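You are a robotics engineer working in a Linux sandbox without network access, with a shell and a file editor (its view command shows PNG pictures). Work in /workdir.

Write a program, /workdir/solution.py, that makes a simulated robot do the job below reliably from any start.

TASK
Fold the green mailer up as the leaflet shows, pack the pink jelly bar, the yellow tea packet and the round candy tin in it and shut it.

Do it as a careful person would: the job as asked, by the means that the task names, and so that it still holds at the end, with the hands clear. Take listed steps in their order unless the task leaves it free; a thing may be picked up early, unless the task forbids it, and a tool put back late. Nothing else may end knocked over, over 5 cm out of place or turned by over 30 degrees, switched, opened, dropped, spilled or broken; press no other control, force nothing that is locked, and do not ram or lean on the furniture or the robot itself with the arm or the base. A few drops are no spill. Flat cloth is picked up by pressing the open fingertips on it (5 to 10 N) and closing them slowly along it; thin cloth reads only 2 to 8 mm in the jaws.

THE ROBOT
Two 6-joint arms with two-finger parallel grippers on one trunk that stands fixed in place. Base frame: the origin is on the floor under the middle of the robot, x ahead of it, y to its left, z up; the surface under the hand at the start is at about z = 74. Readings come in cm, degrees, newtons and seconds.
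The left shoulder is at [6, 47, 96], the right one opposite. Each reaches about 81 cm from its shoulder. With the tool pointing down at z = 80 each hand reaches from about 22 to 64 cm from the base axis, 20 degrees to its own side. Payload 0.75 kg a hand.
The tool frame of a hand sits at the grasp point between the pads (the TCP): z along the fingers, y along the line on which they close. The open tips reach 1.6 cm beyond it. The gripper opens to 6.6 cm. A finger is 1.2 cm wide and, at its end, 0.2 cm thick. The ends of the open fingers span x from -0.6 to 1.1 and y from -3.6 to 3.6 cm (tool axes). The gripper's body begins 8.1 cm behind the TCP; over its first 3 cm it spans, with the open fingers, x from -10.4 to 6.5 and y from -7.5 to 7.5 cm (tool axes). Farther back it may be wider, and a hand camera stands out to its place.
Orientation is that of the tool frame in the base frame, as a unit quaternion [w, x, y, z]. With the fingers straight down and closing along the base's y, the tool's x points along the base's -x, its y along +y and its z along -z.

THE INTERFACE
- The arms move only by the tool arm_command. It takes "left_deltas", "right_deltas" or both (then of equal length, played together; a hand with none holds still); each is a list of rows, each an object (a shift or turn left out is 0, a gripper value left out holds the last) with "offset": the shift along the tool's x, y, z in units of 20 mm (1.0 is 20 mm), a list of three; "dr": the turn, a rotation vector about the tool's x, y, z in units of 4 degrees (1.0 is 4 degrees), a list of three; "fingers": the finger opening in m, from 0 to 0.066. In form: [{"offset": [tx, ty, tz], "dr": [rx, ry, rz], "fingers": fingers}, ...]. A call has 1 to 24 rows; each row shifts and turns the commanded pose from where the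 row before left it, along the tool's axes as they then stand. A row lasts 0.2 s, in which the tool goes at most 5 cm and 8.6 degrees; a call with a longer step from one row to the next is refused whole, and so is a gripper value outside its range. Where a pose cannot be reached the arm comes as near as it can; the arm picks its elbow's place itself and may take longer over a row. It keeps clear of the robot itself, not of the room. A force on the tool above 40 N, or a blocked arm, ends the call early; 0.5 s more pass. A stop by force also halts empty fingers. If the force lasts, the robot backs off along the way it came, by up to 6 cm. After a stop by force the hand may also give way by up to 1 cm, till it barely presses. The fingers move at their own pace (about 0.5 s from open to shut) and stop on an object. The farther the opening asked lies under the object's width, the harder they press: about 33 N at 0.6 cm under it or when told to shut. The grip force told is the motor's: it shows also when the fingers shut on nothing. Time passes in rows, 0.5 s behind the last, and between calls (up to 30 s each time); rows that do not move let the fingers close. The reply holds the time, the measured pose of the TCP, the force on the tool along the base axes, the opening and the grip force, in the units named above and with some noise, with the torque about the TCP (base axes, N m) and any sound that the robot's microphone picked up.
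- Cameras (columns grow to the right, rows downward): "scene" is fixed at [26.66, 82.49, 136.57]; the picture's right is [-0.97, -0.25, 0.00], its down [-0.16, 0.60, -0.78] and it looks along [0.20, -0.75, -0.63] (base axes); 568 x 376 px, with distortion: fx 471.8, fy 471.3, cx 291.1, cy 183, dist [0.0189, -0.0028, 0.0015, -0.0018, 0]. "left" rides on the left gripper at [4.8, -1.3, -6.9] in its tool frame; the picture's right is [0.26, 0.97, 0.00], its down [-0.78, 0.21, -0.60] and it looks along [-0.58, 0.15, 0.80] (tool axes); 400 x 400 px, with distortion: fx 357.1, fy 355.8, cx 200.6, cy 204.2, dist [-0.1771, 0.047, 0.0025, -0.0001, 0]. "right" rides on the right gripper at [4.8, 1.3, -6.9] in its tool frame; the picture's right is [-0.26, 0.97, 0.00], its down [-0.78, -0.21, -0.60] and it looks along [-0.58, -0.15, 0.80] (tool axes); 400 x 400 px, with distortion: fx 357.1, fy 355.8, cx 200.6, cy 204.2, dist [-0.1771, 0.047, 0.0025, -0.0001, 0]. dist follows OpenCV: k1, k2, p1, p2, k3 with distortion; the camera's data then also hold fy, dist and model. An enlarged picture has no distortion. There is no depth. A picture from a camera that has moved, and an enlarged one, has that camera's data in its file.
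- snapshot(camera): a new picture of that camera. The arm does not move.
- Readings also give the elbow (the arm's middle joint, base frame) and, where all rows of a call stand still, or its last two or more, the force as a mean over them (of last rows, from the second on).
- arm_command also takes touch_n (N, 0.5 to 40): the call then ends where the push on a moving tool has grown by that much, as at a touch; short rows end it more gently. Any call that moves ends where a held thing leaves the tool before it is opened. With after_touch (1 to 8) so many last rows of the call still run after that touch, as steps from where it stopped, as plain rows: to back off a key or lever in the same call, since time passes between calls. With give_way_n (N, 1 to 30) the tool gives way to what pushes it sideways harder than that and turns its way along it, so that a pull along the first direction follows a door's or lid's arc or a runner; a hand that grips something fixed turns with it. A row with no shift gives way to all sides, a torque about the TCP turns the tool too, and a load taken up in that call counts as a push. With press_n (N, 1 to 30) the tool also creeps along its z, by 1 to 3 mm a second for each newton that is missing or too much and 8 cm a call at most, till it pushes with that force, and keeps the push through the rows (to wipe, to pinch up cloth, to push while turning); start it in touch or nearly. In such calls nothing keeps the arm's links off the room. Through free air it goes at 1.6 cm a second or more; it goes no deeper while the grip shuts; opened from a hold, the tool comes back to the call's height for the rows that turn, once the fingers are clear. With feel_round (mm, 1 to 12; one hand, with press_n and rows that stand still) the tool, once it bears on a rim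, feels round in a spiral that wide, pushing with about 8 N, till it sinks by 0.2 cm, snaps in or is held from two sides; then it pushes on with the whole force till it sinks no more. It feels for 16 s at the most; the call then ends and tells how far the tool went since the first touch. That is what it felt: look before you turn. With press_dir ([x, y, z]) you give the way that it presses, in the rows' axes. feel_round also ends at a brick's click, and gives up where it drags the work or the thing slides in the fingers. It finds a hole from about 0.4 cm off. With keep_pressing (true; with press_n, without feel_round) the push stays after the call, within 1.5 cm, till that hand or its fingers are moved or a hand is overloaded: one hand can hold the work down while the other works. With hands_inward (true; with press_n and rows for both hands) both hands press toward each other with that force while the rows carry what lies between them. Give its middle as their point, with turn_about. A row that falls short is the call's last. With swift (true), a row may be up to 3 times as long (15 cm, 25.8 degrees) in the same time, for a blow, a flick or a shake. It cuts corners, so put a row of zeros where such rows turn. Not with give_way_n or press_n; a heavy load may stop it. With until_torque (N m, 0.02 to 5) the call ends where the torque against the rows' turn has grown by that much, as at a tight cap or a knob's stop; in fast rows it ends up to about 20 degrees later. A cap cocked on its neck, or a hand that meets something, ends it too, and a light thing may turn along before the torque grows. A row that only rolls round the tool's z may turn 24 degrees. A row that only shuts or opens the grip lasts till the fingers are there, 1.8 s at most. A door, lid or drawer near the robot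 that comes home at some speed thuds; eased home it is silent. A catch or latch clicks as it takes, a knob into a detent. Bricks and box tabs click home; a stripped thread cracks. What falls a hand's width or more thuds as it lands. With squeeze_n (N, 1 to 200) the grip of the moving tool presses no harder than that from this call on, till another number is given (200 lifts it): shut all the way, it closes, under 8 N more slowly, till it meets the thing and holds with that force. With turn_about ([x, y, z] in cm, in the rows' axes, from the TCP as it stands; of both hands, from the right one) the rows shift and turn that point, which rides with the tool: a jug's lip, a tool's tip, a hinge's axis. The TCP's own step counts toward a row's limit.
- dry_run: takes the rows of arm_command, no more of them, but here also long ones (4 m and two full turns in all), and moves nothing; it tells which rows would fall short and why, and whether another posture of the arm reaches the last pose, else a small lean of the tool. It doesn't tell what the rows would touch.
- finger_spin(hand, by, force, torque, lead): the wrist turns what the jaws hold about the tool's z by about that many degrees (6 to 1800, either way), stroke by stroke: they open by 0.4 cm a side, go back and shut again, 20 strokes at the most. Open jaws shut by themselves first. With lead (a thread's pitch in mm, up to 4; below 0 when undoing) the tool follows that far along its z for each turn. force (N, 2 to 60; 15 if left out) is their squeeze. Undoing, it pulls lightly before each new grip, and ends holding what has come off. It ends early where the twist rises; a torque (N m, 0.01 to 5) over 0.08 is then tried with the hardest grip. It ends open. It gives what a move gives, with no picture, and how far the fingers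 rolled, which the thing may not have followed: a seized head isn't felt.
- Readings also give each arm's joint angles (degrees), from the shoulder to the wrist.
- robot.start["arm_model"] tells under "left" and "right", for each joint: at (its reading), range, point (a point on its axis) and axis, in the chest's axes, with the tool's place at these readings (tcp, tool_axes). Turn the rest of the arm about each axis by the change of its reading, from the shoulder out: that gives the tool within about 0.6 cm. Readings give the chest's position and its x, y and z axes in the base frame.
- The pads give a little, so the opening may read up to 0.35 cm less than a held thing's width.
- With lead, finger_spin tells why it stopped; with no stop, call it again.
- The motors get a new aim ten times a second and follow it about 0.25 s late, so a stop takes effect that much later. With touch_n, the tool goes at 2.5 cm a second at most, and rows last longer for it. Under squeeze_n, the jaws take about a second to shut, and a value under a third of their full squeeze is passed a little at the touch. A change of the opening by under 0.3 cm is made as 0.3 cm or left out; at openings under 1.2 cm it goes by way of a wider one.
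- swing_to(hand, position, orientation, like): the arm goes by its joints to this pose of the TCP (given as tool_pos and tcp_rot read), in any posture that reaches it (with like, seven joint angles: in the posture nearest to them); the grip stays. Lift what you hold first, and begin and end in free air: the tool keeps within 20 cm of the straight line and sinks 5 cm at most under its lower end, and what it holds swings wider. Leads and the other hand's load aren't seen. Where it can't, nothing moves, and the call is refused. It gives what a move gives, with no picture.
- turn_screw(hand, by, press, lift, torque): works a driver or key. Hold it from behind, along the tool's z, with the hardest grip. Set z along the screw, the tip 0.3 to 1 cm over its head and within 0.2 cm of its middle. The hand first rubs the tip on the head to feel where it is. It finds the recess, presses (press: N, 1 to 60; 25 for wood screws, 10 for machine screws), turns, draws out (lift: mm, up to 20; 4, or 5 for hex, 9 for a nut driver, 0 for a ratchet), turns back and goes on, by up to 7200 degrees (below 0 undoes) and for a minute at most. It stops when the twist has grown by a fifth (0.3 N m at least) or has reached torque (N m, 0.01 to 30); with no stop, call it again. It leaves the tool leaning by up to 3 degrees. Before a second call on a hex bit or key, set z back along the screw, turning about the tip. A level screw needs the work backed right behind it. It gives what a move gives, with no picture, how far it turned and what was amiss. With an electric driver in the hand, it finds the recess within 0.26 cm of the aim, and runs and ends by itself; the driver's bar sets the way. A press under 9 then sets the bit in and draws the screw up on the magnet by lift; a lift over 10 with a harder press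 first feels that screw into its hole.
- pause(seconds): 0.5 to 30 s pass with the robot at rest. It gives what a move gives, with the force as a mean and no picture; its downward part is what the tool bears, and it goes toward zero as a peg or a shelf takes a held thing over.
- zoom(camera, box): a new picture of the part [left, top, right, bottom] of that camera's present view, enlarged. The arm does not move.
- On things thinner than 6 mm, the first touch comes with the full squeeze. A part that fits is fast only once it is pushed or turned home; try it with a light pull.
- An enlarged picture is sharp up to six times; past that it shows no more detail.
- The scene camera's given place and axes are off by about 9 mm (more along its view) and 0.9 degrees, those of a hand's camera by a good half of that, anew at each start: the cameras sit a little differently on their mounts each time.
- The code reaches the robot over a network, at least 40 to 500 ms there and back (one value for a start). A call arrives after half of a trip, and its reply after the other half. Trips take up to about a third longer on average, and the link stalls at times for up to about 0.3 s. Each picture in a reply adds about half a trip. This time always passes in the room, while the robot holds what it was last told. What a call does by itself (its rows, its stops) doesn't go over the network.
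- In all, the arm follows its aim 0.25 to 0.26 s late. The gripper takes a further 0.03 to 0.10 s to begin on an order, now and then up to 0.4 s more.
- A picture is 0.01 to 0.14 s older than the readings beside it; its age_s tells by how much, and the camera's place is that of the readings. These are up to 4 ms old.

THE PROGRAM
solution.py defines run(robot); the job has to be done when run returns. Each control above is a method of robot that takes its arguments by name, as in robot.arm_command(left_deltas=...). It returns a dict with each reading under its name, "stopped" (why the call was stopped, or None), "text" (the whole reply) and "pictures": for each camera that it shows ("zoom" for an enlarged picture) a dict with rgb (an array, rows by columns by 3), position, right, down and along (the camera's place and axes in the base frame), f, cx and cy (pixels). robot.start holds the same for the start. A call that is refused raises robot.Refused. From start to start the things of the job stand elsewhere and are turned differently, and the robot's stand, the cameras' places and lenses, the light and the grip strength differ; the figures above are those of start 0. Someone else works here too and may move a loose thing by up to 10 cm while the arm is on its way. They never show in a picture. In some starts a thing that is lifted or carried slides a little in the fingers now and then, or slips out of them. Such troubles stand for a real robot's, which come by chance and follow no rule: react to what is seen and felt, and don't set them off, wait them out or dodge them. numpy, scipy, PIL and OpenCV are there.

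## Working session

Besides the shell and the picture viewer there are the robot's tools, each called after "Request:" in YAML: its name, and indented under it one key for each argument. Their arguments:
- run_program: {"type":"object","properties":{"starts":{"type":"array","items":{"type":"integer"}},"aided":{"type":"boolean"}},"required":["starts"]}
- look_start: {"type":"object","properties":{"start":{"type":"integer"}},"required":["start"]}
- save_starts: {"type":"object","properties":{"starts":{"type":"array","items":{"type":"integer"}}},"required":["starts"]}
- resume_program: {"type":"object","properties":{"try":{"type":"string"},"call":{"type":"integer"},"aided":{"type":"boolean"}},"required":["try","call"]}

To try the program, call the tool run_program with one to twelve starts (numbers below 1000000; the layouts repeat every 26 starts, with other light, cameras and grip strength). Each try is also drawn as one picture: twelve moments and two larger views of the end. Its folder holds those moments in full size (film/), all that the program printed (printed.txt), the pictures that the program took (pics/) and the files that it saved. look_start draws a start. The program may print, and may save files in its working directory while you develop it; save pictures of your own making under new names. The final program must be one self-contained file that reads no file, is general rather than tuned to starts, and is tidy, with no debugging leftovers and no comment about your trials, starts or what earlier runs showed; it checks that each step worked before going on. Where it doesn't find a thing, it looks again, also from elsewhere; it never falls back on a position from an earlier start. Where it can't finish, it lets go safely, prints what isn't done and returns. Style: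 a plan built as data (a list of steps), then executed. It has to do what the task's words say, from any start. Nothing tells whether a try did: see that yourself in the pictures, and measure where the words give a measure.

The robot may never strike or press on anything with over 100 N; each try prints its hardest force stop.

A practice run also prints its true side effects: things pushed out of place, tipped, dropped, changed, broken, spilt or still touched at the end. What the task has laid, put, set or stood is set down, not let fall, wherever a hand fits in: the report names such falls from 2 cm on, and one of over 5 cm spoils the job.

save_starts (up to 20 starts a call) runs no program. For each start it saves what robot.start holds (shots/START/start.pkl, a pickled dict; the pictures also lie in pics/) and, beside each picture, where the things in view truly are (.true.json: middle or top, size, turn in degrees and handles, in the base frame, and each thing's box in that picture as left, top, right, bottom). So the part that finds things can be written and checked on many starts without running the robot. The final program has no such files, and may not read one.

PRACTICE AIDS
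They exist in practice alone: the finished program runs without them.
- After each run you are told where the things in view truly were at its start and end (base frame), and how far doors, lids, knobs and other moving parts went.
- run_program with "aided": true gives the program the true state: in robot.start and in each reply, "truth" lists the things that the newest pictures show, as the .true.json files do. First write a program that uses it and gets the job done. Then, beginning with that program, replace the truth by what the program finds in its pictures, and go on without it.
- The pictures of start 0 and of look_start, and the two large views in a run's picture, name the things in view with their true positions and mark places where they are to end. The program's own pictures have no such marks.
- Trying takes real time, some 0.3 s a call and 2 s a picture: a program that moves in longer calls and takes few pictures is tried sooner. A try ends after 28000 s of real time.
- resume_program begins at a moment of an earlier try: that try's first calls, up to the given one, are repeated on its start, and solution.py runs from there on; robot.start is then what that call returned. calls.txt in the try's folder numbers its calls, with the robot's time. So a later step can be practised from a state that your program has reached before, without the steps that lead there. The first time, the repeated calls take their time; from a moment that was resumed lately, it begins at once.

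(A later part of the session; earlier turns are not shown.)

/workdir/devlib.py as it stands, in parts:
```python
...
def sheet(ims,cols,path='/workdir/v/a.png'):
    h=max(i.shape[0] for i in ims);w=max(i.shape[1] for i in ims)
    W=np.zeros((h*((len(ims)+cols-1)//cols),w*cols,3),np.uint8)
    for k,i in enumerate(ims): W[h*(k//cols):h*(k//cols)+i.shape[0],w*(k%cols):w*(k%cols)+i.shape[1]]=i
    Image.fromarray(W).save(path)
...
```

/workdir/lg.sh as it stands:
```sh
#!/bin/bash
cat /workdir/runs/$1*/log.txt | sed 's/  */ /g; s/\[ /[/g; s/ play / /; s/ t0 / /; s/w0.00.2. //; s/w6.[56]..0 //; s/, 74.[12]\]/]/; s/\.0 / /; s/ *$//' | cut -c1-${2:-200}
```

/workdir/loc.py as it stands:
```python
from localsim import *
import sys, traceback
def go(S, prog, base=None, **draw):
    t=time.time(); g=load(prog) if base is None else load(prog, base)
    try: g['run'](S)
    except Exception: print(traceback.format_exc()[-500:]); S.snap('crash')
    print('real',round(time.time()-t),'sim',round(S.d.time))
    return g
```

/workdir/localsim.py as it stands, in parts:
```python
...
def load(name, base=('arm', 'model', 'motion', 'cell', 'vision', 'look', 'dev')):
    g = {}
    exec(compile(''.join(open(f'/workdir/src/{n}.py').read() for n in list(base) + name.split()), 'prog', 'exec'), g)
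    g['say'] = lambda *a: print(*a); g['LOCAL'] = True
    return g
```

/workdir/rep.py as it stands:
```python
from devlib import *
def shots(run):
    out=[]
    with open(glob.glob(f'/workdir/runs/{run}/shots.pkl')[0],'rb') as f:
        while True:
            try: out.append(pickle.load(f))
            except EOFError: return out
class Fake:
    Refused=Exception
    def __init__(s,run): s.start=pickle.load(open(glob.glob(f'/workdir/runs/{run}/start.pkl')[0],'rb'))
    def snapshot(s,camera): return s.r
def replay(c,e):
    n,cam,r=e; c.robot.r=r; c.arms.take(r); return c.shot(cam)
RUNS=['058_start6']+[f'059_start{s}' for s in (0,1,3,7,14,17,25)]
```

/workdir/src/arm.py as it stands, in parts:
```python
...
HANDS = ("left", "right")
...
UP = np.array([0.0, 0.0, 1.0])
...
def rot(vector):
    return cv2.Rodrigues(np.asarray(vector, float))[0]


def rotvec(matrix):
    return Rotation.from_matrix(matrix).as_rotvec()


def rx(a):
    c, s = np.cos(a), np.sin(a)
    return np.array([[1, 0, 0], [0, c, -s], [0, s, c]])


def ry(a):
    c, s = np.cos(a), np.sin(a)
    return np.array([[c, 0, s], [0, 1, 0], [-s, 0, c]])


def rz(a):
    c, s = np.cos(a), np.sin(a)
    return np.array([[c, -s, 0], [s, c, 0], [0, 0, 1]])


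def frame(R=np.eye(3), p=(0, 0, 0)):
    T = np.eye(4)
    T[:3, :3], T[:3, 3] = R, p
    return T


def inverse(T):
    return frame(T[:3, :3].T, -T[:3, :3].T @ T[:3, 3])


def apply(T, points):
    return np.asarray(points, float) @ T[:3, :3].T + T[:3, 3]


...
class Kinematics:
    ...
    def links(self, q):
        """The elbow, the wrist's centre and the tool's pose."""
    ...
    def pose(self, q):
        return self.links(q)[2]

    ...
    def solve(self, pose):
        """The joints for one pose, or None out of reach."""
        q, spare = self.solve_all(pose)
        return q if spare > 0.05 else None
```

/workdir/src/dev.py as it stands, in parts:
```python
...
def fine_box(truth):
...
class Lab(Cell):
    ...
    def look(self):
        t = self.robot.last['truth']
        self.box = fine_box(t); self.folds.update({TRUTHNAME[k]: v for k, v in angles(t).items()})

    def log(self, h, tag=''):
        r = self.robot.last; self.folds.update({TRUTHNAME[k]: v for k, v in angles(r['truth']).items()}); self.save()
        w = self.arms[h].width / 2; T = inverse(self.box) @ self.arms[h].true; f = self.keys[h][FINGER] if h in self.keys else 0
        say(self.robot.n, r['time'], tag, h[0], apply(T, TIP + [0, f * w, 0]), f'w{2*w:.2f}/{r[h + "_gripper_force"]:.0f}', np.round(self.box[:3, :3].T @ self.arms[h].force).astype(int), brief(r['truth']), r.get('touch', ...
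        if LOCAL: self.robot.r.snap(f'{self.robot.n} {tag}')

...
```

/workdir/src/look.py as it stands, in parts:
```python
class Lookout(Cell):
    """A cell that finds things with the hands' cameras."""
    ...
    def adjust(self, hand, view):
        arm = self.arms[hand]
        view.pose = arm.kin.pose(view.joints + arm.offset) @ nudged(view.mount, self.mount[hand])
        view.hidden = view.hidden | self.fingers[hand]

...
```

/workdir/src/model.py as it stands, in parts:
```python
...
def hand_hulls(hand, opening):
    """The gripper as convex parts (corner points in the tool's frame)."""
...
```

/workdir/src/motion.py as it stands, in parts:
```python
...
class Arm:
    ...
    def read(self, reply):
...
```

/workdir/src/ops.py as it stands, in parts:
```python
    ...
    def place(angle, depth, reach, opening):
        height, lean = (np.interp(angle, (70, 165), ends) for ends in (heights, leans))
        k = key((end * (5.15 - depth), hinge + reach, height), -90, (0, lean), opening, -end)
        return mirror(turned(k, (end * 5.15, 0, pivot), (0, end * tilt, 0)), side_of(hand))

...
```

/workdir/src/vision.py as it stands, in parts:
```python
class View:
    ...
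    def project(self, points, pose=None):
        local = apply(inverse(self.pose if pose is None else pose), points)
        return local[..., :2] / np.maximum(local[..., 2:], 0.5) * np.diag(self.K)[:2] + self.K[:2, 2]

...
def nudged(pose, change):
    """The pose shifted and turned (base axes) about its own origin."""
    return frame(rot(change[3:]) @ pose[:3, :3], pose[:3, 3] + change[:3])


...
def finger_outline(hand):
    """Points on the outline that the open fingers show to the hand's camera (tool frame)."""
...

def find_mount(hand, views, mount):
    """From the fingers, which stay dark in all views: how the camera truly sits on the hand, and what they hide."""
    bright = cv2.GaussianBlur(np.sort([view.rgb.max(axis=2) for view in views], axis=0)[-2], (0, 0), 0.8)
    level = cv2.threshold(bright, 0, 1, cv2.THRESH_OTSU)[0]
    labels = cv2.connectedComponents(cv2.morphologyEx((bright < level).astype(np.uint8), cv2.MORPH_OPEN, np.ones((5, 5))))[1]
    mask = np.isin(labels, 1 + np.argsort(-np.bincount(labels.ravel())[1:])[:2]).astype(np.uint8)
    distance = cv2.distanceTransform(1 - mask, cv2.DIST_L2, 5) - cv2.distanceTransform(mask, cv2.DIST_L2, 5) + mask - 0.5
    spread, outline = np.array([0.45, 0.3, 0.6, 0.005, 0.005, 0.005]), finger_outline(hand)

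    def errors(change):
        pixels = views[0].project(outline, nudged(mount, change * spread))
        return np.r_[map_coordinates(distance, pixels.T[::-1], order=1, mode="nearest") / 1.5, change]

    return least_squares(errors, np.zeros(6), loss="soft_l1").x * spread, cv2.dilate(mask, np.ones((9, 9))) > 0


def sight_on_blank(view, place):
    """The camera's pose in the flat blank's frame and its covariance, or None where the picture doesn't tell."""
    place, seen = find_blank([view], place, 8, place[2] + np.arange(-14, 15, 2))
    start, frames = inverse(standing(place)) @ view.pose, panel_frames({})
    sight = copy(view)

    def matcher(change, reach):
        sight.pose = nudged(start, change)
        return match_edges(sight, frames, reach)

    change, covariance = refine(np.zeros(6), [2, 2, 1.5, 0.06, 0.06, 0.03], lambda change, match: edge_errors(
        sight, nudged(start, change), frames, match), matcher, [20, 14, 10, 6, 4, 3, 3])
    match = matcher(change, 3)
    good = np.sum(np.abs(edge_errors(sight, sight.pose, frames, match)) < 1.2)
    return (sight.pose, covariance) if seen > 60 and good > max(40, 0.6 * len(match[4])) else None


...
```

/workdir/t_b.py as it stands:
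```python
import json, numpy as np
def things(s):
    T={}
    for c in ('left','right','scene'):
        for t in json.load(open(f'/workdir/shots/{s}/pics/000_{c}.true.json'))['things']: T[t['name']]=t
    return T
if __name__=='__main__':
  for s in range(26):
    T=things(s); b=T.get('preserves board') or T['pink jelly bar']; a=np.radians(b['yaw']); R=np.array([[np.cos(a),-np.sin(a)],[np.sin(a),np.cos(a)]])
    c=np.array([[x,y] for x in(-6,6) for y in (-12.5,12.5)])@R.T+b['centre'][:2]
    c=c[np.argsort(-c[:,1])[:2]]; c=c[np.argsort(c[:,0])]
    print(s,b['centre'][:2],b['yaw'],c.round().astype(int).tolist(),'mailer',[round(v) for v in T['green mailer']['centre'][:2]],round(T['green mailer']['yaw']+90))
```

View /workdir/v/a.png

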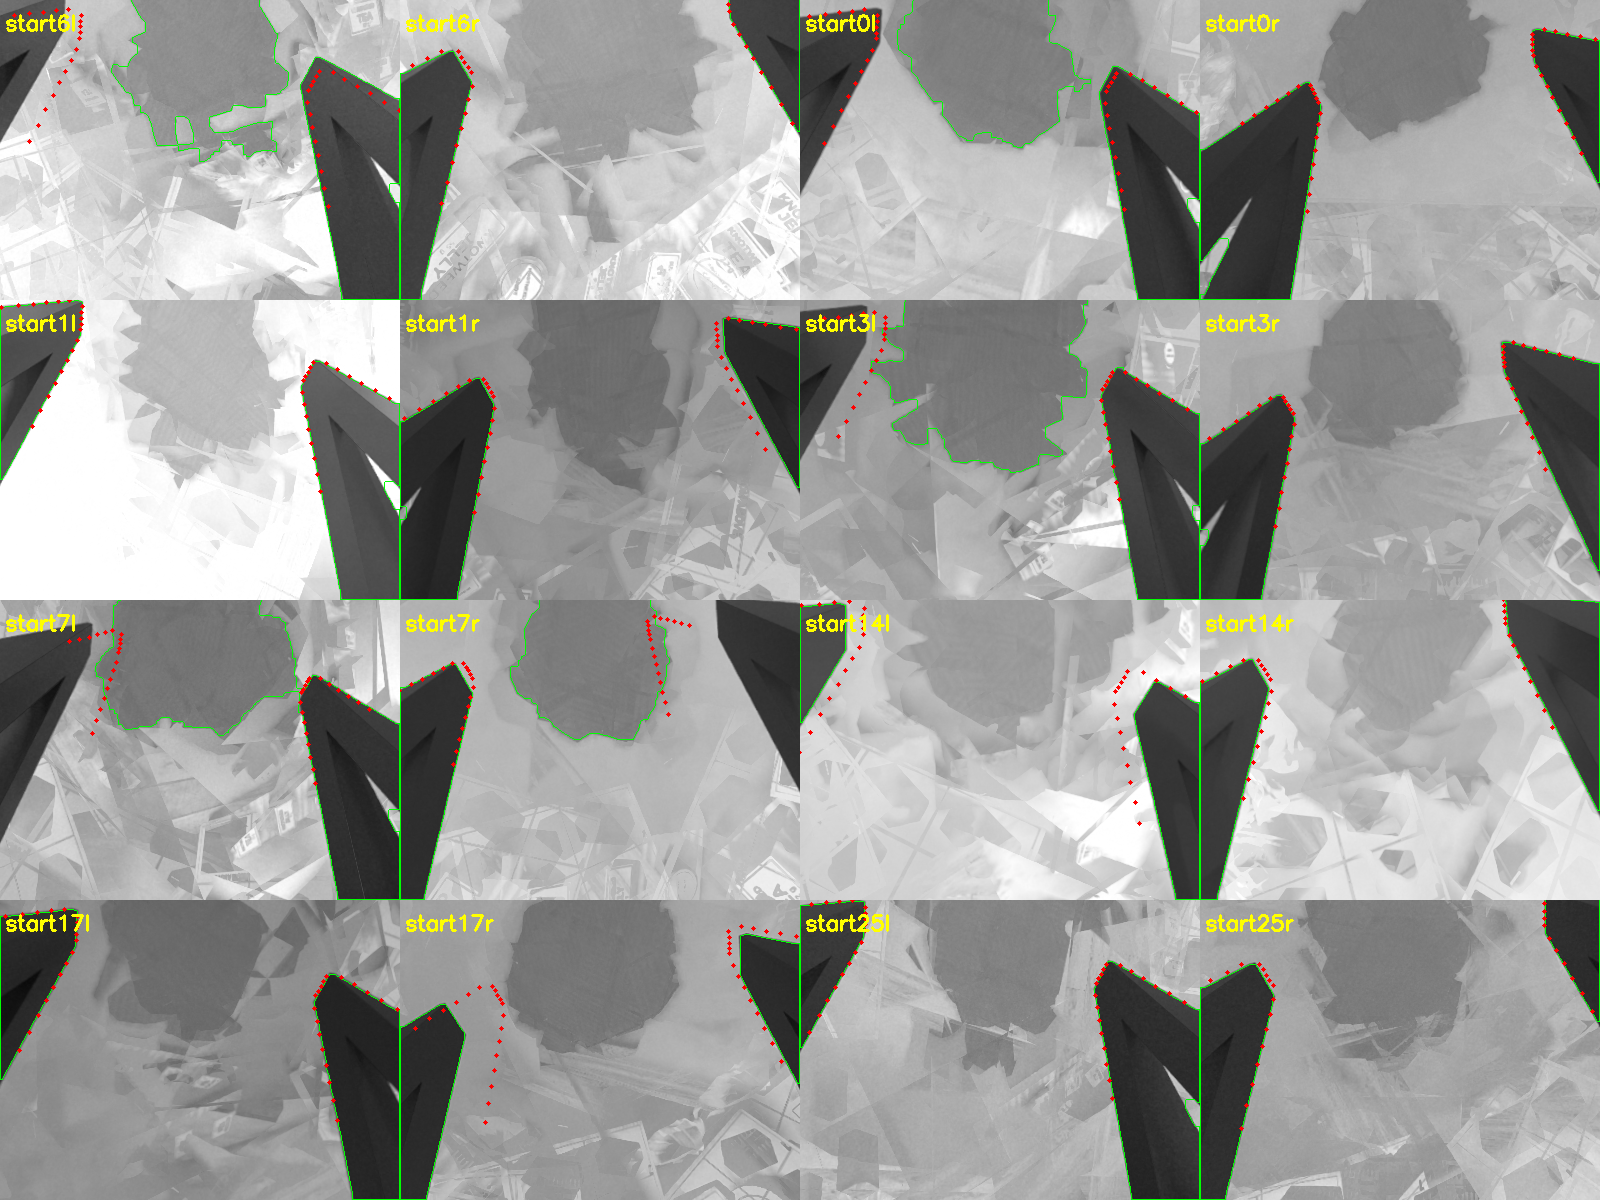

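```bash
cd /workdir && python - <<'EOF'
s=open('/workdir/src/vision.py').read()
a=s.index('def find_mount'); b=s.index('def sight_on_blank')
s=s[:a]+'''def find_fingers(views):
    """The fingers stay dark in all views of a hand's camera. Gives each pixel's distance outside them."""
    bright = cv2.GaussianBlur(np.sort([view.rgb.max(axis=2) for view in views], axis=0)[-2], (0, 0), 0.8)
    plain = np.mean([view.green for view in views], axis=0) < 0.3
    dark = plain & (bright < cv2.threshold(bright[plain], 0, 1, cv2.THRESH_OTSU)[0])
    labels = cv2.connectedComponents(cv2.morphologyEx(dark.astype(np.uint8), cv2.MORPH_OPEN, np.ones((5, 5))))[1]
    mask = np.isin(labels, 1 + np.argsort(-np.bincount(labels.ravel())[1:])[:2]).astype(np.uint8)
    distance = cv2.distanceTransform(1 - mask, cv2.DIST_L2, 5) - cv2.distanceTransform(mask, cv2.DIST_L2, 5) + mask - 0.5
    return cv2.GaussianBlur(distance.astype(float), (0, 0), 1)


def finger_errors(hand, view, fingers, change):
    pixels = view.project(finger_outline(hand), view.mount @ frame(rot(change[3:]), change[:3]))
    return map_coordinates(fingers, pixels.T[::-1], order=1, mode="nearest")


MOUNT_SPREAD = np.array([0.35, 0.35, 0.8, 0.006, 0.006, 0.006])


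def find_mount(hand, view, fingers):
    """How the camera truly sits on the hand, as far as the fingers' outline tells."""
    def errors(x):
        return np.r_[finger_errors(hand, view, fingers, x * MOUNT_SPREAD), x]

    fits = [least_squares(errors, [0, 0, along, 0, 0, 0], loss="soft_l1") for along in (-2, 0, 2)]
    return min(fits, key=lambda fit: fit.cost).x * MOUNT_SPREAD


'''+s[b:]
open('/workdir/src/vision.py','w').write(s)
s=open('/workdir/src/look.py').read()
s=s.replace("@ nudged(view.mount, self.mount[hand])","@ view.mount @ frame(rot(self.mount[hand][3:]), self.mount[hand][:3])")
open('/workdir/src/look.py','w').write(s)
EOF
cat > t_c5.py <<'EOF'
from rep import *
ims=[]; D={}
for run in RUNS:
    c=Lookout(Fake(run)); S=shots(run); B=fine_box(S[0][2]['truth'] + c.robot.start['truth']); c.box=B
    for h in HANDS:
        E=[e for e in S if e[1]==h]; V=[replay(c,e) for e in E]
        F=find_fingers(V); m=find_mount(h,V[0],F); err=finger_errors(h,V[0],F,m)
        c.mount[h]=m; c.fingers[h]=F<4; sights=[]
        for v,e in zip(V,E):
            c.adjust(h,v); s=sight_on_blank(v,c.place())
            if s: sights.append((v.joints,v.mount,*s,e[0]))
        v=copy(V[0]); v.rgb=v.green=v.soft=v.dark=v.hidden=None
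        D[run,h]=dict(F=F,m=m,sights=sights,view=v.__dict__,B=B,kin=c.arms[h].kin.__dict__)
        im=V[0].rgb.copy()
        cs=cv2.findContours((F<0).astype(np.uint8),cv2.RETR_LIST,cv2.CHAIN_APPROX_NONE)[0]; cv2.drawContours(im,cs,-1,(0,255,0),1)
        for p in V[0].project(finger_outline(h),V[0].mount@frame(rot(m[3:]),m[:3])): cv2.circle(im,tuple(np.round(p).astype(int)),2,(255,0,0),-1)
        ims.append(im[60:340]); print(run,h,m[:3],np.degrees(m[3:]),'rms',np.sqrt(np.mean(err**2)).round(2),len(sights),'/',len(V))
sheet([cv2.resize(i,None,fx=.7,fy=.7,interpolation=cv2.INTER_AREA) for i in ims],4); pickle.dump(D,open('cal.pkl','wb'))
EOF
python t_c5.py
```

```text
058_start6 left [0.13 0.26 0.35] [-0.11  0.78 -0.04] rms 0.45 14 / 14
058_start6 right [0.25 0.34 1.14] [-0.28 -0.05  0.49] rms 4.28 15 / 15
059_start0 left [ 0.04  0.01 -0.34] [ 0.    0.13 -0.03] rms 0.35 14 / 14
059_start0 right [-0.55 -0.27 -0.83] [ 0.32 -0.27 -0.04] rms 0.44 14 / 15
059_start1 left [ 0.09  0.27 -0.27] [ 0.16 -0.02 -0.16] rms 0.3 14 / 14
059_start1 right [-0.03 -0.25  0.08] [0.59 0.27 0.19] rms 0.45 11 / 15
059_start3 left [ 0.16 -0.02  0.36] [-0.01  0.14 -0.11] rms 0.67 13 / 13
059_start3 right [ 0.05 -0.6  -0.81] [0.67 1.06 0.45] rms 0.53 14 / 15
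059_start7 left [-0.04 -0.19 -0.74] [ 0.21 -0.09  0.15] rms 0.28 14 / 14
059_start7 right [0.2  0.03 0.72] [ 0.24  0.69 -0.03] rms 3.57 15 / 15
059_start14 left [0.66 0.21 2.07] [ 5.68 -4.34  0.19] rms 10.21 9 / 14
059_start14 right [0.37 0.12 0.51] [ 0.08  0.65 -0.27] rms 3.58 14 / 14
059_start17 left [-0.13 -0.2   0.54] [ 0.28  0.01 -0.45] rms 1.65 14 / 14
059_start17 right [-0.02 -0.54  1.56] [ 2.92  1.07 -0.2 ] rms 7.83 14 / 15
059_start25 left [0.28 0.18 0.15] [-0.12  0.51  0.11] rms 0.59 14 / 14
059_start25 right [-0.08  0.07  1.46] [ 0.81  0.49 -0.04] rms 6.28 15 / 15
```

```bash
cd /workdir && sed -i 's/return map_coordinates(fingers, pixels.T\[::-1\], order=1, mode="nearest")/return map_coordinates(fingers, pixels.T[::-1], order=1, cval=1.0)/; s/for along in (-2, 0, 2)\]/for along in (-2, -1, 0, 1, 2)]/' src/vision.py && python t_c5.py
```

```text
058_start6 left [0.15 0.24 0.35] [-0.26  0.63 -0.01] rms 0.4 14 / 14
058_start6 right [0.25 0.2  1.17] [-1.1  -0.04  0.85] rms 0.59 15 / 15
059_start0 left [ 0.04  0.   -0.34] [-0.04  0.1  -0.01] rms 0.37 14 / 14
059_start0 right [-0.56 -0.29 -0.82] [ 0.21 -0.2  -0.06] rms 0.4 14 / 15
059_start1 left [ 0.09  0.27 -0.27] [ 0.16 -0.02 -0.16] rms 0.3 14 / 14
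059_start1 right [-0.03 -0.29  0.09] [0.33 0.3  0.23] rms 0.38 11 / 15
059_start3 left [ 0.18 -0.05  0.36] [-0.18  0.05 -0.05] rms 0.43 13 / 13
059_start3 right [ 0.05 -0.6  -0.81] [0.67 1.06 0.45] rms 0.53 14 / 15
059_start7 left [-0.04 -0.19 -0.74] [ 0.21 -0.09  0.15] rms 0.28 14 / 14
059_start7 right [ 0.24 -0.03  0.75] [-0.03  0.51  0.19] rms 0.43 15 / 15
059_start14 left [-0.03 -0.63  2.06] [-0.34 -0.11 -0.44] rms 0.68 14 / 14
059_start14 right [0.4  0.06 0.54] [-0.14  0.45 -0.07] rms 0.42 14 / 14
059_start17 left [-0.12 -0.24  0.55] [ 0.05 -0.   -0.52] rms 0.46 14 / 14
059_start17 right [ 0.14 -0.99  1.69] [-0.02  0.22  0.23] rms 0.56 14 / 15
059_start25 left [0.3  0.14 0.15] [-0.33  0.37  0.17] rms 0.44 14 / 14
059_start25 right [ 0.02 -0.17  1.53] [-0.53 -0.03  0.24] rms 0.65 15 / 15
```

View /workdir/v/a.png

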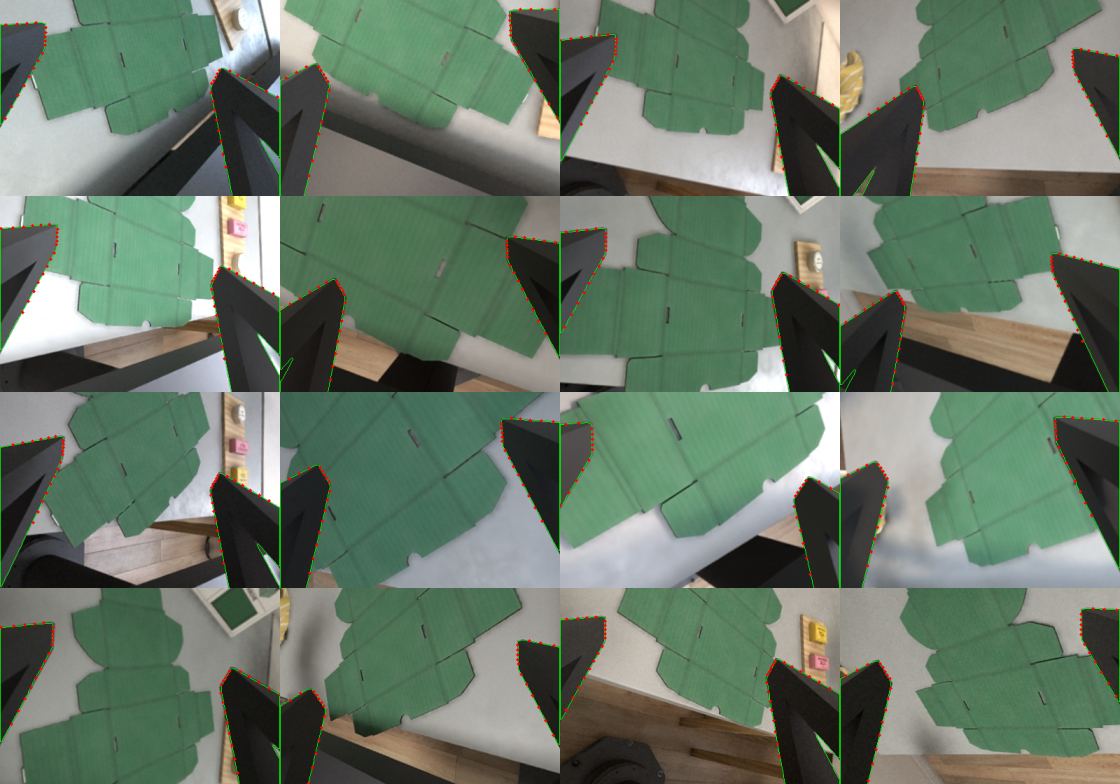

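```bash
cd /workdir && cat > t_c6.py <<'EOF'
from rep import *
import re
D=pickle.load(open('cal.pkl','rb'))
def obj(cls,d): o=cls.__new__(cls); o.__dict__.update(d); return o
for (run,h),d in D.items():
    d['kin']=obj(Kinematics,d['kin']); d['view']=obj(View,d['view']); d['touch']=[]
    L=open(glob.glob(f'runs/{run}/log.txt')[0]).read().split('\n')
    arr=lambda l:[np.array(x.split(),float) for x in re.findall(r'\[([^]]*)\]',l)]
    old=np.radians(arr([l for l in L if l.startswith(h+' [')][0])[0])
    for l in L:
        if l.startswith('touch '+h):
            low,z,q=arr(l)
            if len(z)<4: continue
            q=np.radians(q); T=d['kin'].pose(q+old); best=None
            w=6.6 if (h=='left' and abs(low[0]-49.3)<1 or abs(low[0]-24.3)<1) else 0
            P=np.vstack(hand_hulls(h,w)[:2]); p=P[apply(T,P)[:,2].argmin()]
            d['touch'].append((q,p,apply(T,p)[2]-z[2]))
play=np.diag([0.03]*3+[0.001]*3)**2
def torques(kin,q):
    e,w,T=kin.links(q); tool=w+T[:3,2]*9
    masses=[((kin.shoulder+e)/2,0.9),((e+w)/2,0.9),(tool,0.9)]
    out=[]
    fore=rz(q[0])@ry(q[1]+q[2]-np.pi/2)
    for pt,ax,first in ((kin.shoulder,UP,0),(kin.shoulder,rz(q[0])[:,1],0),(e,rz(q[0])[:,1],1),(w,fore[:,0],2),(w,(fore@rx(q[3]))[:,1],2),(w,T[:3,2],2)):
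        out.append(sum(np.cross(p-pt,-UP*m*9.81)@ax for p,m in masses[first:])/100)
    return np.array(out)
for d in D.values():
    d['tau']=[torques(d['kin'],s[0]) for s in d['sights']]; d['wh']=[np.linalg.inv(np.linalg.cholesky(s[3]+play)) for s in d['sights']]
OS=np.radians([1,0.8,0.8,3,2,3])
def sight_err(d,x,B,flex,raw=False):
    out=[]
    for s,tau,W in zip(d['sights'],d['tau'],d['wh']):
        cam=inverse(B)@d['kin'].pose(s[0]+x[:6]*OS+flex(s[0],tau))@s[1]@frame(rot(x[9:12]*MOUNT_SPREAD[3:]),x[6:9]*MOUNT_SPREAD[:3])
        e=np.r_[cam[:3,3]-s[2][:3,3],rotvec(cam[:3,:3]@s[2][:3,:3].T)]; out.append(e if raw else W@e)
    return np.array(out)
def fit(run,flex=lambda q,t:0,known=False,fw=0.5):
    L,R=D[run,'left'],D[run,'right']; B0=L['B']
    def box(x): return B0 if known else B0@frame(rz(x[26]*.2),(x[24]*5,x[25]*5,0))
    def f(x): return np.r_[sight_err(L,x[:12],box(x),flex).ravel(),sight_err(R,x[12:24],box(x),flex).ravel(),fw*finger_errors('left',L['view'],L['F'],x[6:12]*MOUNT_SPREAD),fw*finger_errors('right',R['view'],R['F'],x[18:24]*MOUNT_SPREAD),x]
    x=np.zeros(27); x[6:12]=L['m']/MOUNT_SPREAD; x[18:24]=R['m']/MOUNT_SPREAD
    r=least_squares(f,x,loss='soft_l1',f_scale=2,max_nfev=12); return r.x,r.cost,box(r.x)
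def touches(d,x,flex): return np.array([apply(d['kin'].pose(q+x[:6]*OS+flex(q,torques(d['kin'],q))),p)[2]-z for q,p,z in d['touch']])
if __name__=='__main__':
  for run in RUNS:
    x,cost,B=fit(run); print(run[4:],round(cost),'place',x[24:26]*5,np.degrees(x[26]*.2).round(2))
    for h,xx in zip(HANDS,(x[:12],x[12:24])):
        e=sight_err(D[run,h],xx,B,lambda q,t:0); print('  ',h[0],np.degrees(xx[:6]*OS),'touch',touches(D[run,h],xx,lambda q,t:0),'mis',np.sqrt((e**2).mean()).round(1))
EOF
python t_c6.py
```

```text
start6 183 place [0.17 0.06] -0.05
   l [-0.02  0.21 -0.21  0.03  0.01  2.49] touch [-0.32 -0.17 -0.2 ] mis 1.3
   r [-0.36  0.15 -0.09  1.37 -0.73  1.78] touch [-0.04 -0.16 -0.11] mis 1.9
start0 159 place [ 0.01 -0.29] -0.27
   l [ 0.9  -0.08 -0.25 -3.58  0.06 -1.94] touch [-0.19 -0.03 -0.06] mis 1.7
   r [ 1.52  0.03 -0.01 -4.33 -0.57 -5.51] touch [-0.45 -0.14  0.25] mis 1.3
start1 183 place [-0.08  0.19] -0.12
   l [-0.16  0.54 -0.76  0.74  1.42 -1.8 ] touch [-0.34 -0.17 -0.2 ] mis 1.6
   r [-1.55 -0.34 -0.01  4.97  0.36  2.7 ] touch [-0.23 -0.13] mis 2.1
start3 191 place [ 0.24 -0.04] -0.46
   l [-1.12 -0.08  0.3   2.05 -1.49 -1.22] touch [-0.26 -0.15 -0.16] mis 1.9
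   r [-0.2   0.16 -0.35 -0.13  0.55 -3.59] touch [-0.13 -0.06  0.01] mis 1.6
start7 202 place [-0.05 -0.15] -0.44
   l [-0.19 -0.05  0.23 -0.38 -1.5  -4.21] touch [-0.17 -0.14 -0.13] mis 1.9
   r [-1.48 -0.04 -0.47  3.21  1.94  0.13] touch [ 0.15 -0.01  0.08] mis 1.6
start14 198 place [0.62 0.05] 0.34
   l [-0.58  0.73 -0.92  1.53 -0.65 -3.13] touch [-0.38 -0.18 -0.25] mis 1.8
   r [ 0.52  0.23 -0.41 -0.2  -2.68  2.19] touch [-0.25 -0.33 -0.22] mis 1.6
start17 190 place [ 0.09 -0.46] -0.46
   l [ 0.5   0.15 -0.23 -3.12 -1.   -0.09] touch [-0.29 -0.13 -0.2 ] mis 1.9
   r [-0.22  0.16  0.16 -0.48  0.18 -1.77] touch [-0.06 -0.23 -0.46] mis 1.6
start25 211 place [ 0.33 -0.39] -0.57
   l [-1.22  0.28 -0.52  0.99 -1.36  0.08] touch [-0.23 -0.09 -0.13] mis 1.7
   r [-0.59 -0.13  0.3   0.29  0.16 -2.07] touch [-0.34 -0.25 -0.19] mis 1.9
```

```bash
cd /workdir && cat > t_c7.py <<'EOF'
from t_c6 import *
# global terms: flex per joint, backlash by sign of torque, scale of joint readings
names=['k2','k3','k4','k5','b4','b5','b2']+[f's{j+1}' for j in range(6)]
def mk(g): return lambda q,t: np.array([0,g[0]*t[1]+g[6]*np.tanh(t[1]*2),g[1]*t[2],g[2]*t[3]+g[4]*np.tanh(t[3]*10),g[3]*t[4]+g[5]*np.tanh(t[4]*10),0])+g[7:13]*q
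H=np.zeros((13,13)); b=np.zeros(13); tot=0
for run in RUNS:
    x,cost,B=fit(run,known=True); L,R=D[run,'left'],D[run,'right']
    def f(x,g): return np.r_[sight_err(L,x[:12],B,mk(g)).ravel(),sight_err(R,x[12:24],B,mk(g)).ravel(),.5*finger_errors('left',L['view'],L['F'],x[6:12]*MOUNT_SPREAD),.5*finger_errors('right',R['view'],R['F'],x[18:24]*MOUNT_SPREAD),x]
    g=np.zeros(13); e=f(x,g); w=(1+(e/2)**2)**-.25
    Jx=np.array([(f(x+1e-4*s,g)-e)/1e-4 for s in np.eye(27)]).T*w[:,None]; Jg=np.array([(f(x,g+1e-5*s)-e)/1e-5 for s in np.eye(13)]).T*w[:,None]
    P=Jg-Jx@np.linalg.lstsq(Jx,Jg,rcond=None)[0]; H+=P.T@P; b+=P.T@(e*w); tot+=cost
    print(run[4:],round(cost),*[(np.degrees(xx[:6]*OS)[:3],touches(D[run,h],xx,lambda q,t:0)) for h,xx in zip(HANDS,(x[:12],x[12:24]))])
print(tot)
for k,n in enumerate(names): print(n,round(np.degrees(-b[k]/H[k,k]),3),'gain',round(b[k]**2/H[k,k]/2,1),end='; ')
g=-np.linalg.solve(H,b); print('\n',np.degrees(g),np.degrees(np.sqrt(np.diag(np.linalg.inv(H)))),-g@b/2)
print(np.array([d['tau'] for d in D.values()][0]).round(1)[:4])
EOF
python t_c7.py
```

```text
start6 195 (array([-0.16,  0.05, -0.05]), array([-0.27, -0.12, -0.15])) (array([-0.24,  0.04,  0.07]), array([-0.01, -0.14, -0.08]))
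start0 185 (array([ 1.16, -0.28,  0.06]), array([-0.17, -0.01, -0.03])) (array([ 1.67,  0.29, -0.37]), array([-0.53, -0.2 ,  0.17]))
start1 201 (array([-0.25,  0.61, -0.89]), array([-0.34, -0.18, -0.2 ])) (array([-1.68, -0.41,  0.11]), array([-0.23, -0.13]))
start3 264 (array([-1.23, -0.29,  0.67]), array([-0.27, -0.17, -0.16])) (array([-0.08,  0.25, -0.42]), array([-0.19, -0.13, -0.04]))
start7 241 (array([-0.03, -0.25,  0.51]), array([-0.14, -0.11, -0.09])) (array([-1.35,  0.2 , -0.77]), array([ 0.06, -0.1 ,  0.  ]))
start14 330 (array([-1.17,  0.34, -0.4 ]), array([-0.31, -0.11, -0.17])) (array([ 0.88, -0.4 ,  0.4 ]), array([-0.03, -0.13, -0.02]))
start17 285 (array([ 0.83, -0.33,  0.48]), array([-0.23, -0.08, -0.14])) (array([ 0.12,  0.59, -0.35]), array([-0.22, -0.38, -0.61]))
start25 331 (array([-0.97, -0.29,  0.22]), array([-0.11,  0.04,  0.  ])) (array([-0.25,  0.25, -0.18]), array([-0.47, -0.37, -0.31]))
2031.943973269736
k2 0.032 gain 77.8; k3 0.01 gain 0.3; k4 0.019 gain 0.4; k5 -0.037 gain 1.4; b4 -0.0 gain 0.0; b5 -0.015 gain 2.9; b2 0.278 gain 29.9; s1 0.033 gain 2.6; s2 0.178 gain 70.1; s3 -0.101 gain 66.6; s4 0.006 gain 0.2; s5 0.036 gain 5.3; s6 -0.008 gain 1.1; 
 [ 0.03  0.03  0.14  0.02 -0.02 -0.03  0.16 -0.03 -0.14 -0.13  0.04 -0.09 -0.02] [0.02 0.02 0.06 0.07 0.02 0.02 0.04 0.02 0.11 0.02 0.02 0.02 0.01] 112.47363092996402
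[[ 0.   3.1  3.4  0.4 -0.3 -0. ]
 [ 0.   8.   3.8  0.6 -0.1 -0. ]
 [ 0.   2.4  4.2  0.3  0.3 -0. ]
 [ 0.   3.3  3.6  0.3 -0.2 -0. ]]
```

```bash
cd /workdir && cat t_room2.py; ./lg.sh 028_start6 130 | sed -n 3,12p; ./lg.sh 040 150 | head -14
```

```text
from loc import *
from t_b import things
S=Sim(6,pose=(38,19,5)); g=load('ops'); globals().update(g)
c=Lab(S,6)
for h in HANDS: c.arms[h].offset[:]=0
LAY={}
for lay in range(26):
    t=things(lay); m=t['green mailer']; b=t.get('preserves board') or t['pink jelly bar']
    B=standing((*m['centre'][:2],m['yaw']+90)); x=apply(B,np.vstack(list(CARD_POINTS.values())))[:,0]
    LAY[lay]=(frame(rz(np.radians(b['yaw'])),(*b['centre'][:2],74)),x.min(),max(59,x.max()))
def survey(name,moves,folds,heads=range(-60,61,10),lays=(6,17,3,12,13,23,24,25),xs=np.arange(25,50,1.5),ys=range(0,32,2)):
    c.folds=folds
    places=np.array(list(product(xs,ys,heads)),float)
    c.board,c.table_x,c.leaflet_x=frame(p=(0,-200,74)),0,70
    places=places[c.room(moves,places)>-2.5]
    out=[]
    for lay in lays:
        c.board,c.table_x,c.leaflet_x=LAY[lay]
        if not len(places): break
        r=c.room(moves,places); k=np.argmax(r); d=c.room(moves,places[k][None],True)
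        out.append(f"{lay}: {r[k]:.1f} {places[k].astype(int).tolist()} {[n for n,v in d.items() if v[0]<r[k]+.7] if r[k]<1.5 else ''}".replace("'",'').replace(' ',''))
    print(name,' | '.join(out))
if __name__=='__main__':
    for lay,(B,tx,lx) in LAY.items():
        P=apply(B,cuboid((-6,6),(-12.5,12.5),[0])); P=P[np.argsort(-P[:,1])[:2],:2]
        print(lay,P.round().astype(int).tolist(),round(tx),end='; ')
    print()
    L={'front':89,'back':89,'left front ear':90,'left back ear':90,'left outer':90,'left top':90,'left inner':90}
    survey('R ears',pinch('left',front_grip('left',5.5,46,88))+fold_back_ear('right',88)+fold_front_ear('right',88),L)
    L.update({'right front ear':80,'right back ear':80})
    H=front_grip('left',0,0,90)
    survey('L rock right',pinch('left',H)+rock('left',H,-1),L)
    L['right outer']=17
    survey('R strip sweep',roll_strip('right')[:2],L)
    survey('R strip roll',roll_strip('right'),L)
[33.51 18.94 14.55] {'card-leaflet': 0.2, 'right-reach': 1.3, 'right-body': 1.1}
8 21.4 to r [-12.11 -6.58 1.31] [-6 -8 2] [33.5, 18.9] -75
9 24.3 to l [3.05 -4.47 2.58] [-2 2 2] [33.5, 18.9] -75
10 26.9 l [2.98 -4.41 0.37] [2 -3 19] [33.5, 19.0] -75
trial 5 3
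11 28.9 to r [-11.99 -6.49 1.38] [-1 -1 2] [33.5, 19.0] -75
12 31 r [-10.84 -6.22 0.6 ] [-18 -12 2] [33.7, 19.1] -76.0 fw=2
13 32.5 r [-10.78 -6.15 0.89] [-7 2 -9] [33.7, 19.1] -76 fw=5
14 33.6 r [-12.62 -6.36 1.87] [13 16 -8] [33.8, 19.1] -76
trial 7 3
40 85 run l [-1.36 4.32 3.69] [1 -2 4] [36.8, 19.5] -69.0 fw=143 lfe=-15 rfe=-15
41 86.3 run l [-0.47 4.47 3.13] [-10 5 11] [37.3, 19.6] -70 fw=146 lfe=-19 rfe=-19
42 87.5 run l [-0.27 4.57 2.84] [-16 7 23] [37.3, 19.6] -70 fw=149 lfe=-26 rfe=-26
43 88.5 run l [0.02 4.29 2.54] [-19 8 30] [37.3, 19.6] -70 fw=154 lfe=-37 rfe=-37
44 89.6 run l [0.2 4.4 1.96] [-17 5 30] [37.3, 19.6] -70 fw=160 lfe=-58 rfe=-58
45 91.2 run l [0.33 3.9 2.12] w0.00/0 [-3 0 14] [37.5, 19.6] -70 fw=158 lfe=-62 rfe=-62
46 92.3 run l [0.31 3.88 2.12] w0.00/0 [-1 4 24] [37.5, 19.6] -70 fw=158 lfe=-65 rfe=-66
47 94.7 run l [-4.57 4.5 10.21] w0.00/0 [8 -9 -5] [37.5, 19.7] -70 fw=153 lfe=-51 rfe=-51
48 96.5 run r [-5.13 -4.59 9.06] w3.51/0 [23 18 -5] [38.2, 20.8] -66 fw=92 lfe=-33 rfe=-33
```

```bash
cd /workdir && ./lg.sh 039 150 | tail -16; cat src/x_14.py; ./lg.sh 042 130 | grep -v "^spot" | sed -n 1,34p | cut -c1-120
```

```text
38 80.4 run r [-2.2 -4.76 3.14] w3.57/2 [-24 -16 6] [35.8, 19.8] -71 fw=132
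39 81.7 run r [-1.55 -4.78 2.73] w3.63/4 [-23 -13 14] [35.9, 19.8] -70 fw=142 lfe=-13 rfe=-13
40 82.6 STOP a hand fell short r [-1.46 -4.8 2.56] w3.63/4 [-15 -5 19] [35.9, 19.8] -70 fw=145 lfe=-20 rfe=-20
68.2, 0.0, 35.8, 27.3, 50.5, -64.6]
right_elbow: [22.2, -21.71, 101.59]
right hand out of reach, approached as far as the arm can: row 1 (row 1: joint 2 at its end (1 is at the shoulder); short by 0.5 cm and 0 degrees)
right joints allow a turn about the tool's z of: [240.0, -110.0]
chest position: [-0.05, -0.03, 96.0]
chest axes: [[1.0, 0.0, 0.0005], [0.0, 1.0, 0.0003], [-0.0005, -0.0003, 1.0]]
def run(robot):
    c = Lab(robot, 6, ('037_start6', 98)); c.look()
    if LOCAL:
        c.park('left'); B = back_grip('right', 64)
        c.play([to('right', drawn_back(B, 8, 4.5)), along('right', [moved(B, opening=4.5), moved(B, opening=2), B, B, B], rest=True)])
    c.play([along('right', [back_grip('right', 82)])]); c.look()
    m = roll_strip('left')[:3]; m[2][1].pop(); c.play(m)
    def astride(y, z, outer_z, outer_y=8.6):
        lean = np.degrees(np.arctan2(z - outer_z, outer_y - y))
        return key((-0.6, y, z), -172 + 0.5 * lean, (-4, lean), np.hypot(z - outer_z, outer_y - y), 1)
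    for k in [(4.8, 6.4, 5.0), (5.4, 5.9, 4.8), (5.5, 5.4, 4.6), (5.7, 4.9, 4.3), (6.0, 4.4, 4.1), (6.4, 4.0, 3.8), (6.9, 3.6, 3.5), (7.4, 3.0, 3.0), (7.7, 2.3, 2.3)]:
        c.follow('left', [astride(*k)], step=0.6)
    c.follow('left', [astride(6.2, 2.3, 2.3, 9.8), astride(6.2, 8, 8, 9.8)], step=2)
    if not LOCAL: c.zoom()
50 102.8 park r [-28.87 -38.9 24.17] [10 4 2] [38.2, 20.8] -66 fw=92 lfe=-33 rfe=-33
52 108 to l [-5.57 3.08 7.46] w4.51/0 [-3 6 3] [38.2, 20.8] -66.0 fw=92 lfe=-33 rfe=-33
53 111.3 l [-5. 2.9 2.82] w0.19/34 [0 3 3] [38.4, 20.7] -66 fw=92 lfe=-32 rfe=-33
54 114.3 dragged l [-5.05 2.88 2.81] w0.19/33 [-3 5 3] [32.4, 16.8] -75 fw=92 lfe=-32 rfe=-33
55 116.6 l [-5.64 2.9 7.12] w4.47/0 [-1 1 -10] [32.4, 16.8] -75 fw=92 lfe=-32 rfe=-33
56 120.9 park l [0.72 35.97 20.27] [5 0 1] [32.4, 16.8] -75 fw=92 lfe=-32 rfe=-33
57 126 to r [-5.16 -4.55 7.27] w4.49/0 [-11 -10 0] [32.4, 16.8] -75.0 fw=92 lfe=-32 rfe=-33
58 129.3 r [-4.73 -4.63 2.74] w0.19/33 [10 9 1] [32.6, 16.8] -75 fw=97 lfe=-32 rfe=-29
59 133.8 to l [17.12 13.97 1.62] [-2 1 2] [32.7, 16.8] -75 fw=97 lfe=-32 rfe=-29
60 135.5 r [-4. -5.25 7.3 ] w0.19/33 [-18 -15 3] [33.2, 16.6, 78.3] -74 t10 bw=1 fw=97 lfe=-32 rfe=-29
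61 137.9 l [16.79 4.96 0.35] [-8 7 6] [33.4, 16.5, 78.4] -76 t8 bw=1 fw=99 llw=3 rfe=-25
62 139.4 r [-4.48 -4.91 2.74] w0.19/33 [13 6 9] [33.2, 16.5, 75.0] -76 t9 bw=1 fw=107 llw=2 rfe=-25 row=2
63 141.7 r [-5.34 -4.5 6.66] w4.47/0 [7 7 -7] [33.3, 16.5, 75.1] -76 t8 bw=1 fw=92 llw=2 rfe=-25 row=1
64 146.8 to r [-1.02 -2.4 2.74] [-6 -6 2] [33.3, 16.5, 75.1] -76 t8 bw=1 fw=92 lfe=-32 llw=2 rfe=-25 row=1
65 149.3 r [-1.3 -2.76 0.53] [10 9 13] [33.3, 16.0] -78 bw=12 fw=85 lfe=-32 llw=14 l=3 rfe=-25
66 151.7 l [13.13 5.05 8.12] w6.59/1 [10 -5 -13] [33.3, 16.0] -78 bw=46 fw=85 lfe=-32 llw=17 l=6 rfe=-25
67 153.8 l [5.73 4.96 11.74] w6.59/1 [9 -4 -11] [33.2, 16.0] -78 bw=88 fw=85 llw=10 l=6 rfe=-25
68 156.9 l [14.76 14.96 6.75] [10 -2 -11] [33.2, 16.0] -78 bw=38 fw=85 lfe=-32 llw=10 rfe=-25
69 158.8 r [-1.27 -2.59 2.07] [13 12 -10] [33.2, 16.0] -78 bw=38 fw=85 lfe=-32 llw=10 rfe=-25
70 163.8 to r [-5.2 -4.64 7.02] w4.47/0 [4 4 1] [33.2, 16.0] -78 bw=38 fw=85 llw=10 rfe=-25
71 167.2 r [-4.76 -4.53 2.72] w0.19/32 [4 4 1] [33.5, 16.0] -77 t1 bw=35 fw=97 lfe=-32 llw=10 rfe=-25
72 170.1 dragged r [-4.79 -4.47 2.82] w0.19/34 [-2 -5 1] [35.2, 18.0, 74.3] -100 t1 bw=35 fw=96 rfe=-25
73 172.4 r [-5.33 -4.56 6.82] w4.45/0 [4 12 -8] [35.3, 17.9] -100 fw=92 lfe=-32 llw=10 rfe=-25
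74 175.2 to r [0.29 -15.06 3.06] [0 3 1] [35.3, 17.9] -100 lfe=-32 llw=10 rfe=-25
75 177.9 r [0.18 -15.59 0.81] [0 2 15] [35.2, 17.8] -100 lfe=-32 llw=10 rfe=-25
76 180.8 to l [16.93 14.96 4.49] [-5 -1 3] [35.2, 17.8] -100 fw=92 llw=10 rfe=-25
77 183.3 l [15. 3.78 7.9 ] [16 -1 -9] [35.2, 17.8, 74.5] -100 t2 bw=43 llw=11 rfe=-25 riw=1
78 186.8 l [-0.79 3.91 11.07] w6.59/1 [11 1 -9] [35.2, 17.8] -100 fw=92 lfe=-32 llw=10 l=5 rfe=-25 riw=1
79 188.1 l [-4.22 3.89 8.56] w6.59/1 [6 0 6] [35.2, 17.8] -100 fw=92 lfe=-32 llw=10 l=8 rfe=-25 riw=1
80 189 l [-5.06 3.87 7.44] [8 -1 6] [35.2, 17.8] -100.0 fw=92 lfe=-32 llw=10 l=15 rbe=-3 rfe=-25 riw=1
81 192.5 l [10.48 15.05 11.69] [-13 -4 3] [35.2, 17.8] -100 llw=10 l=2 rfe=-25
82 194.4 r [-0.01 -15.69 2.27] [6 11 -12] [35.2, 17.8] -100 llw=10 l=2 rfe=-25
```

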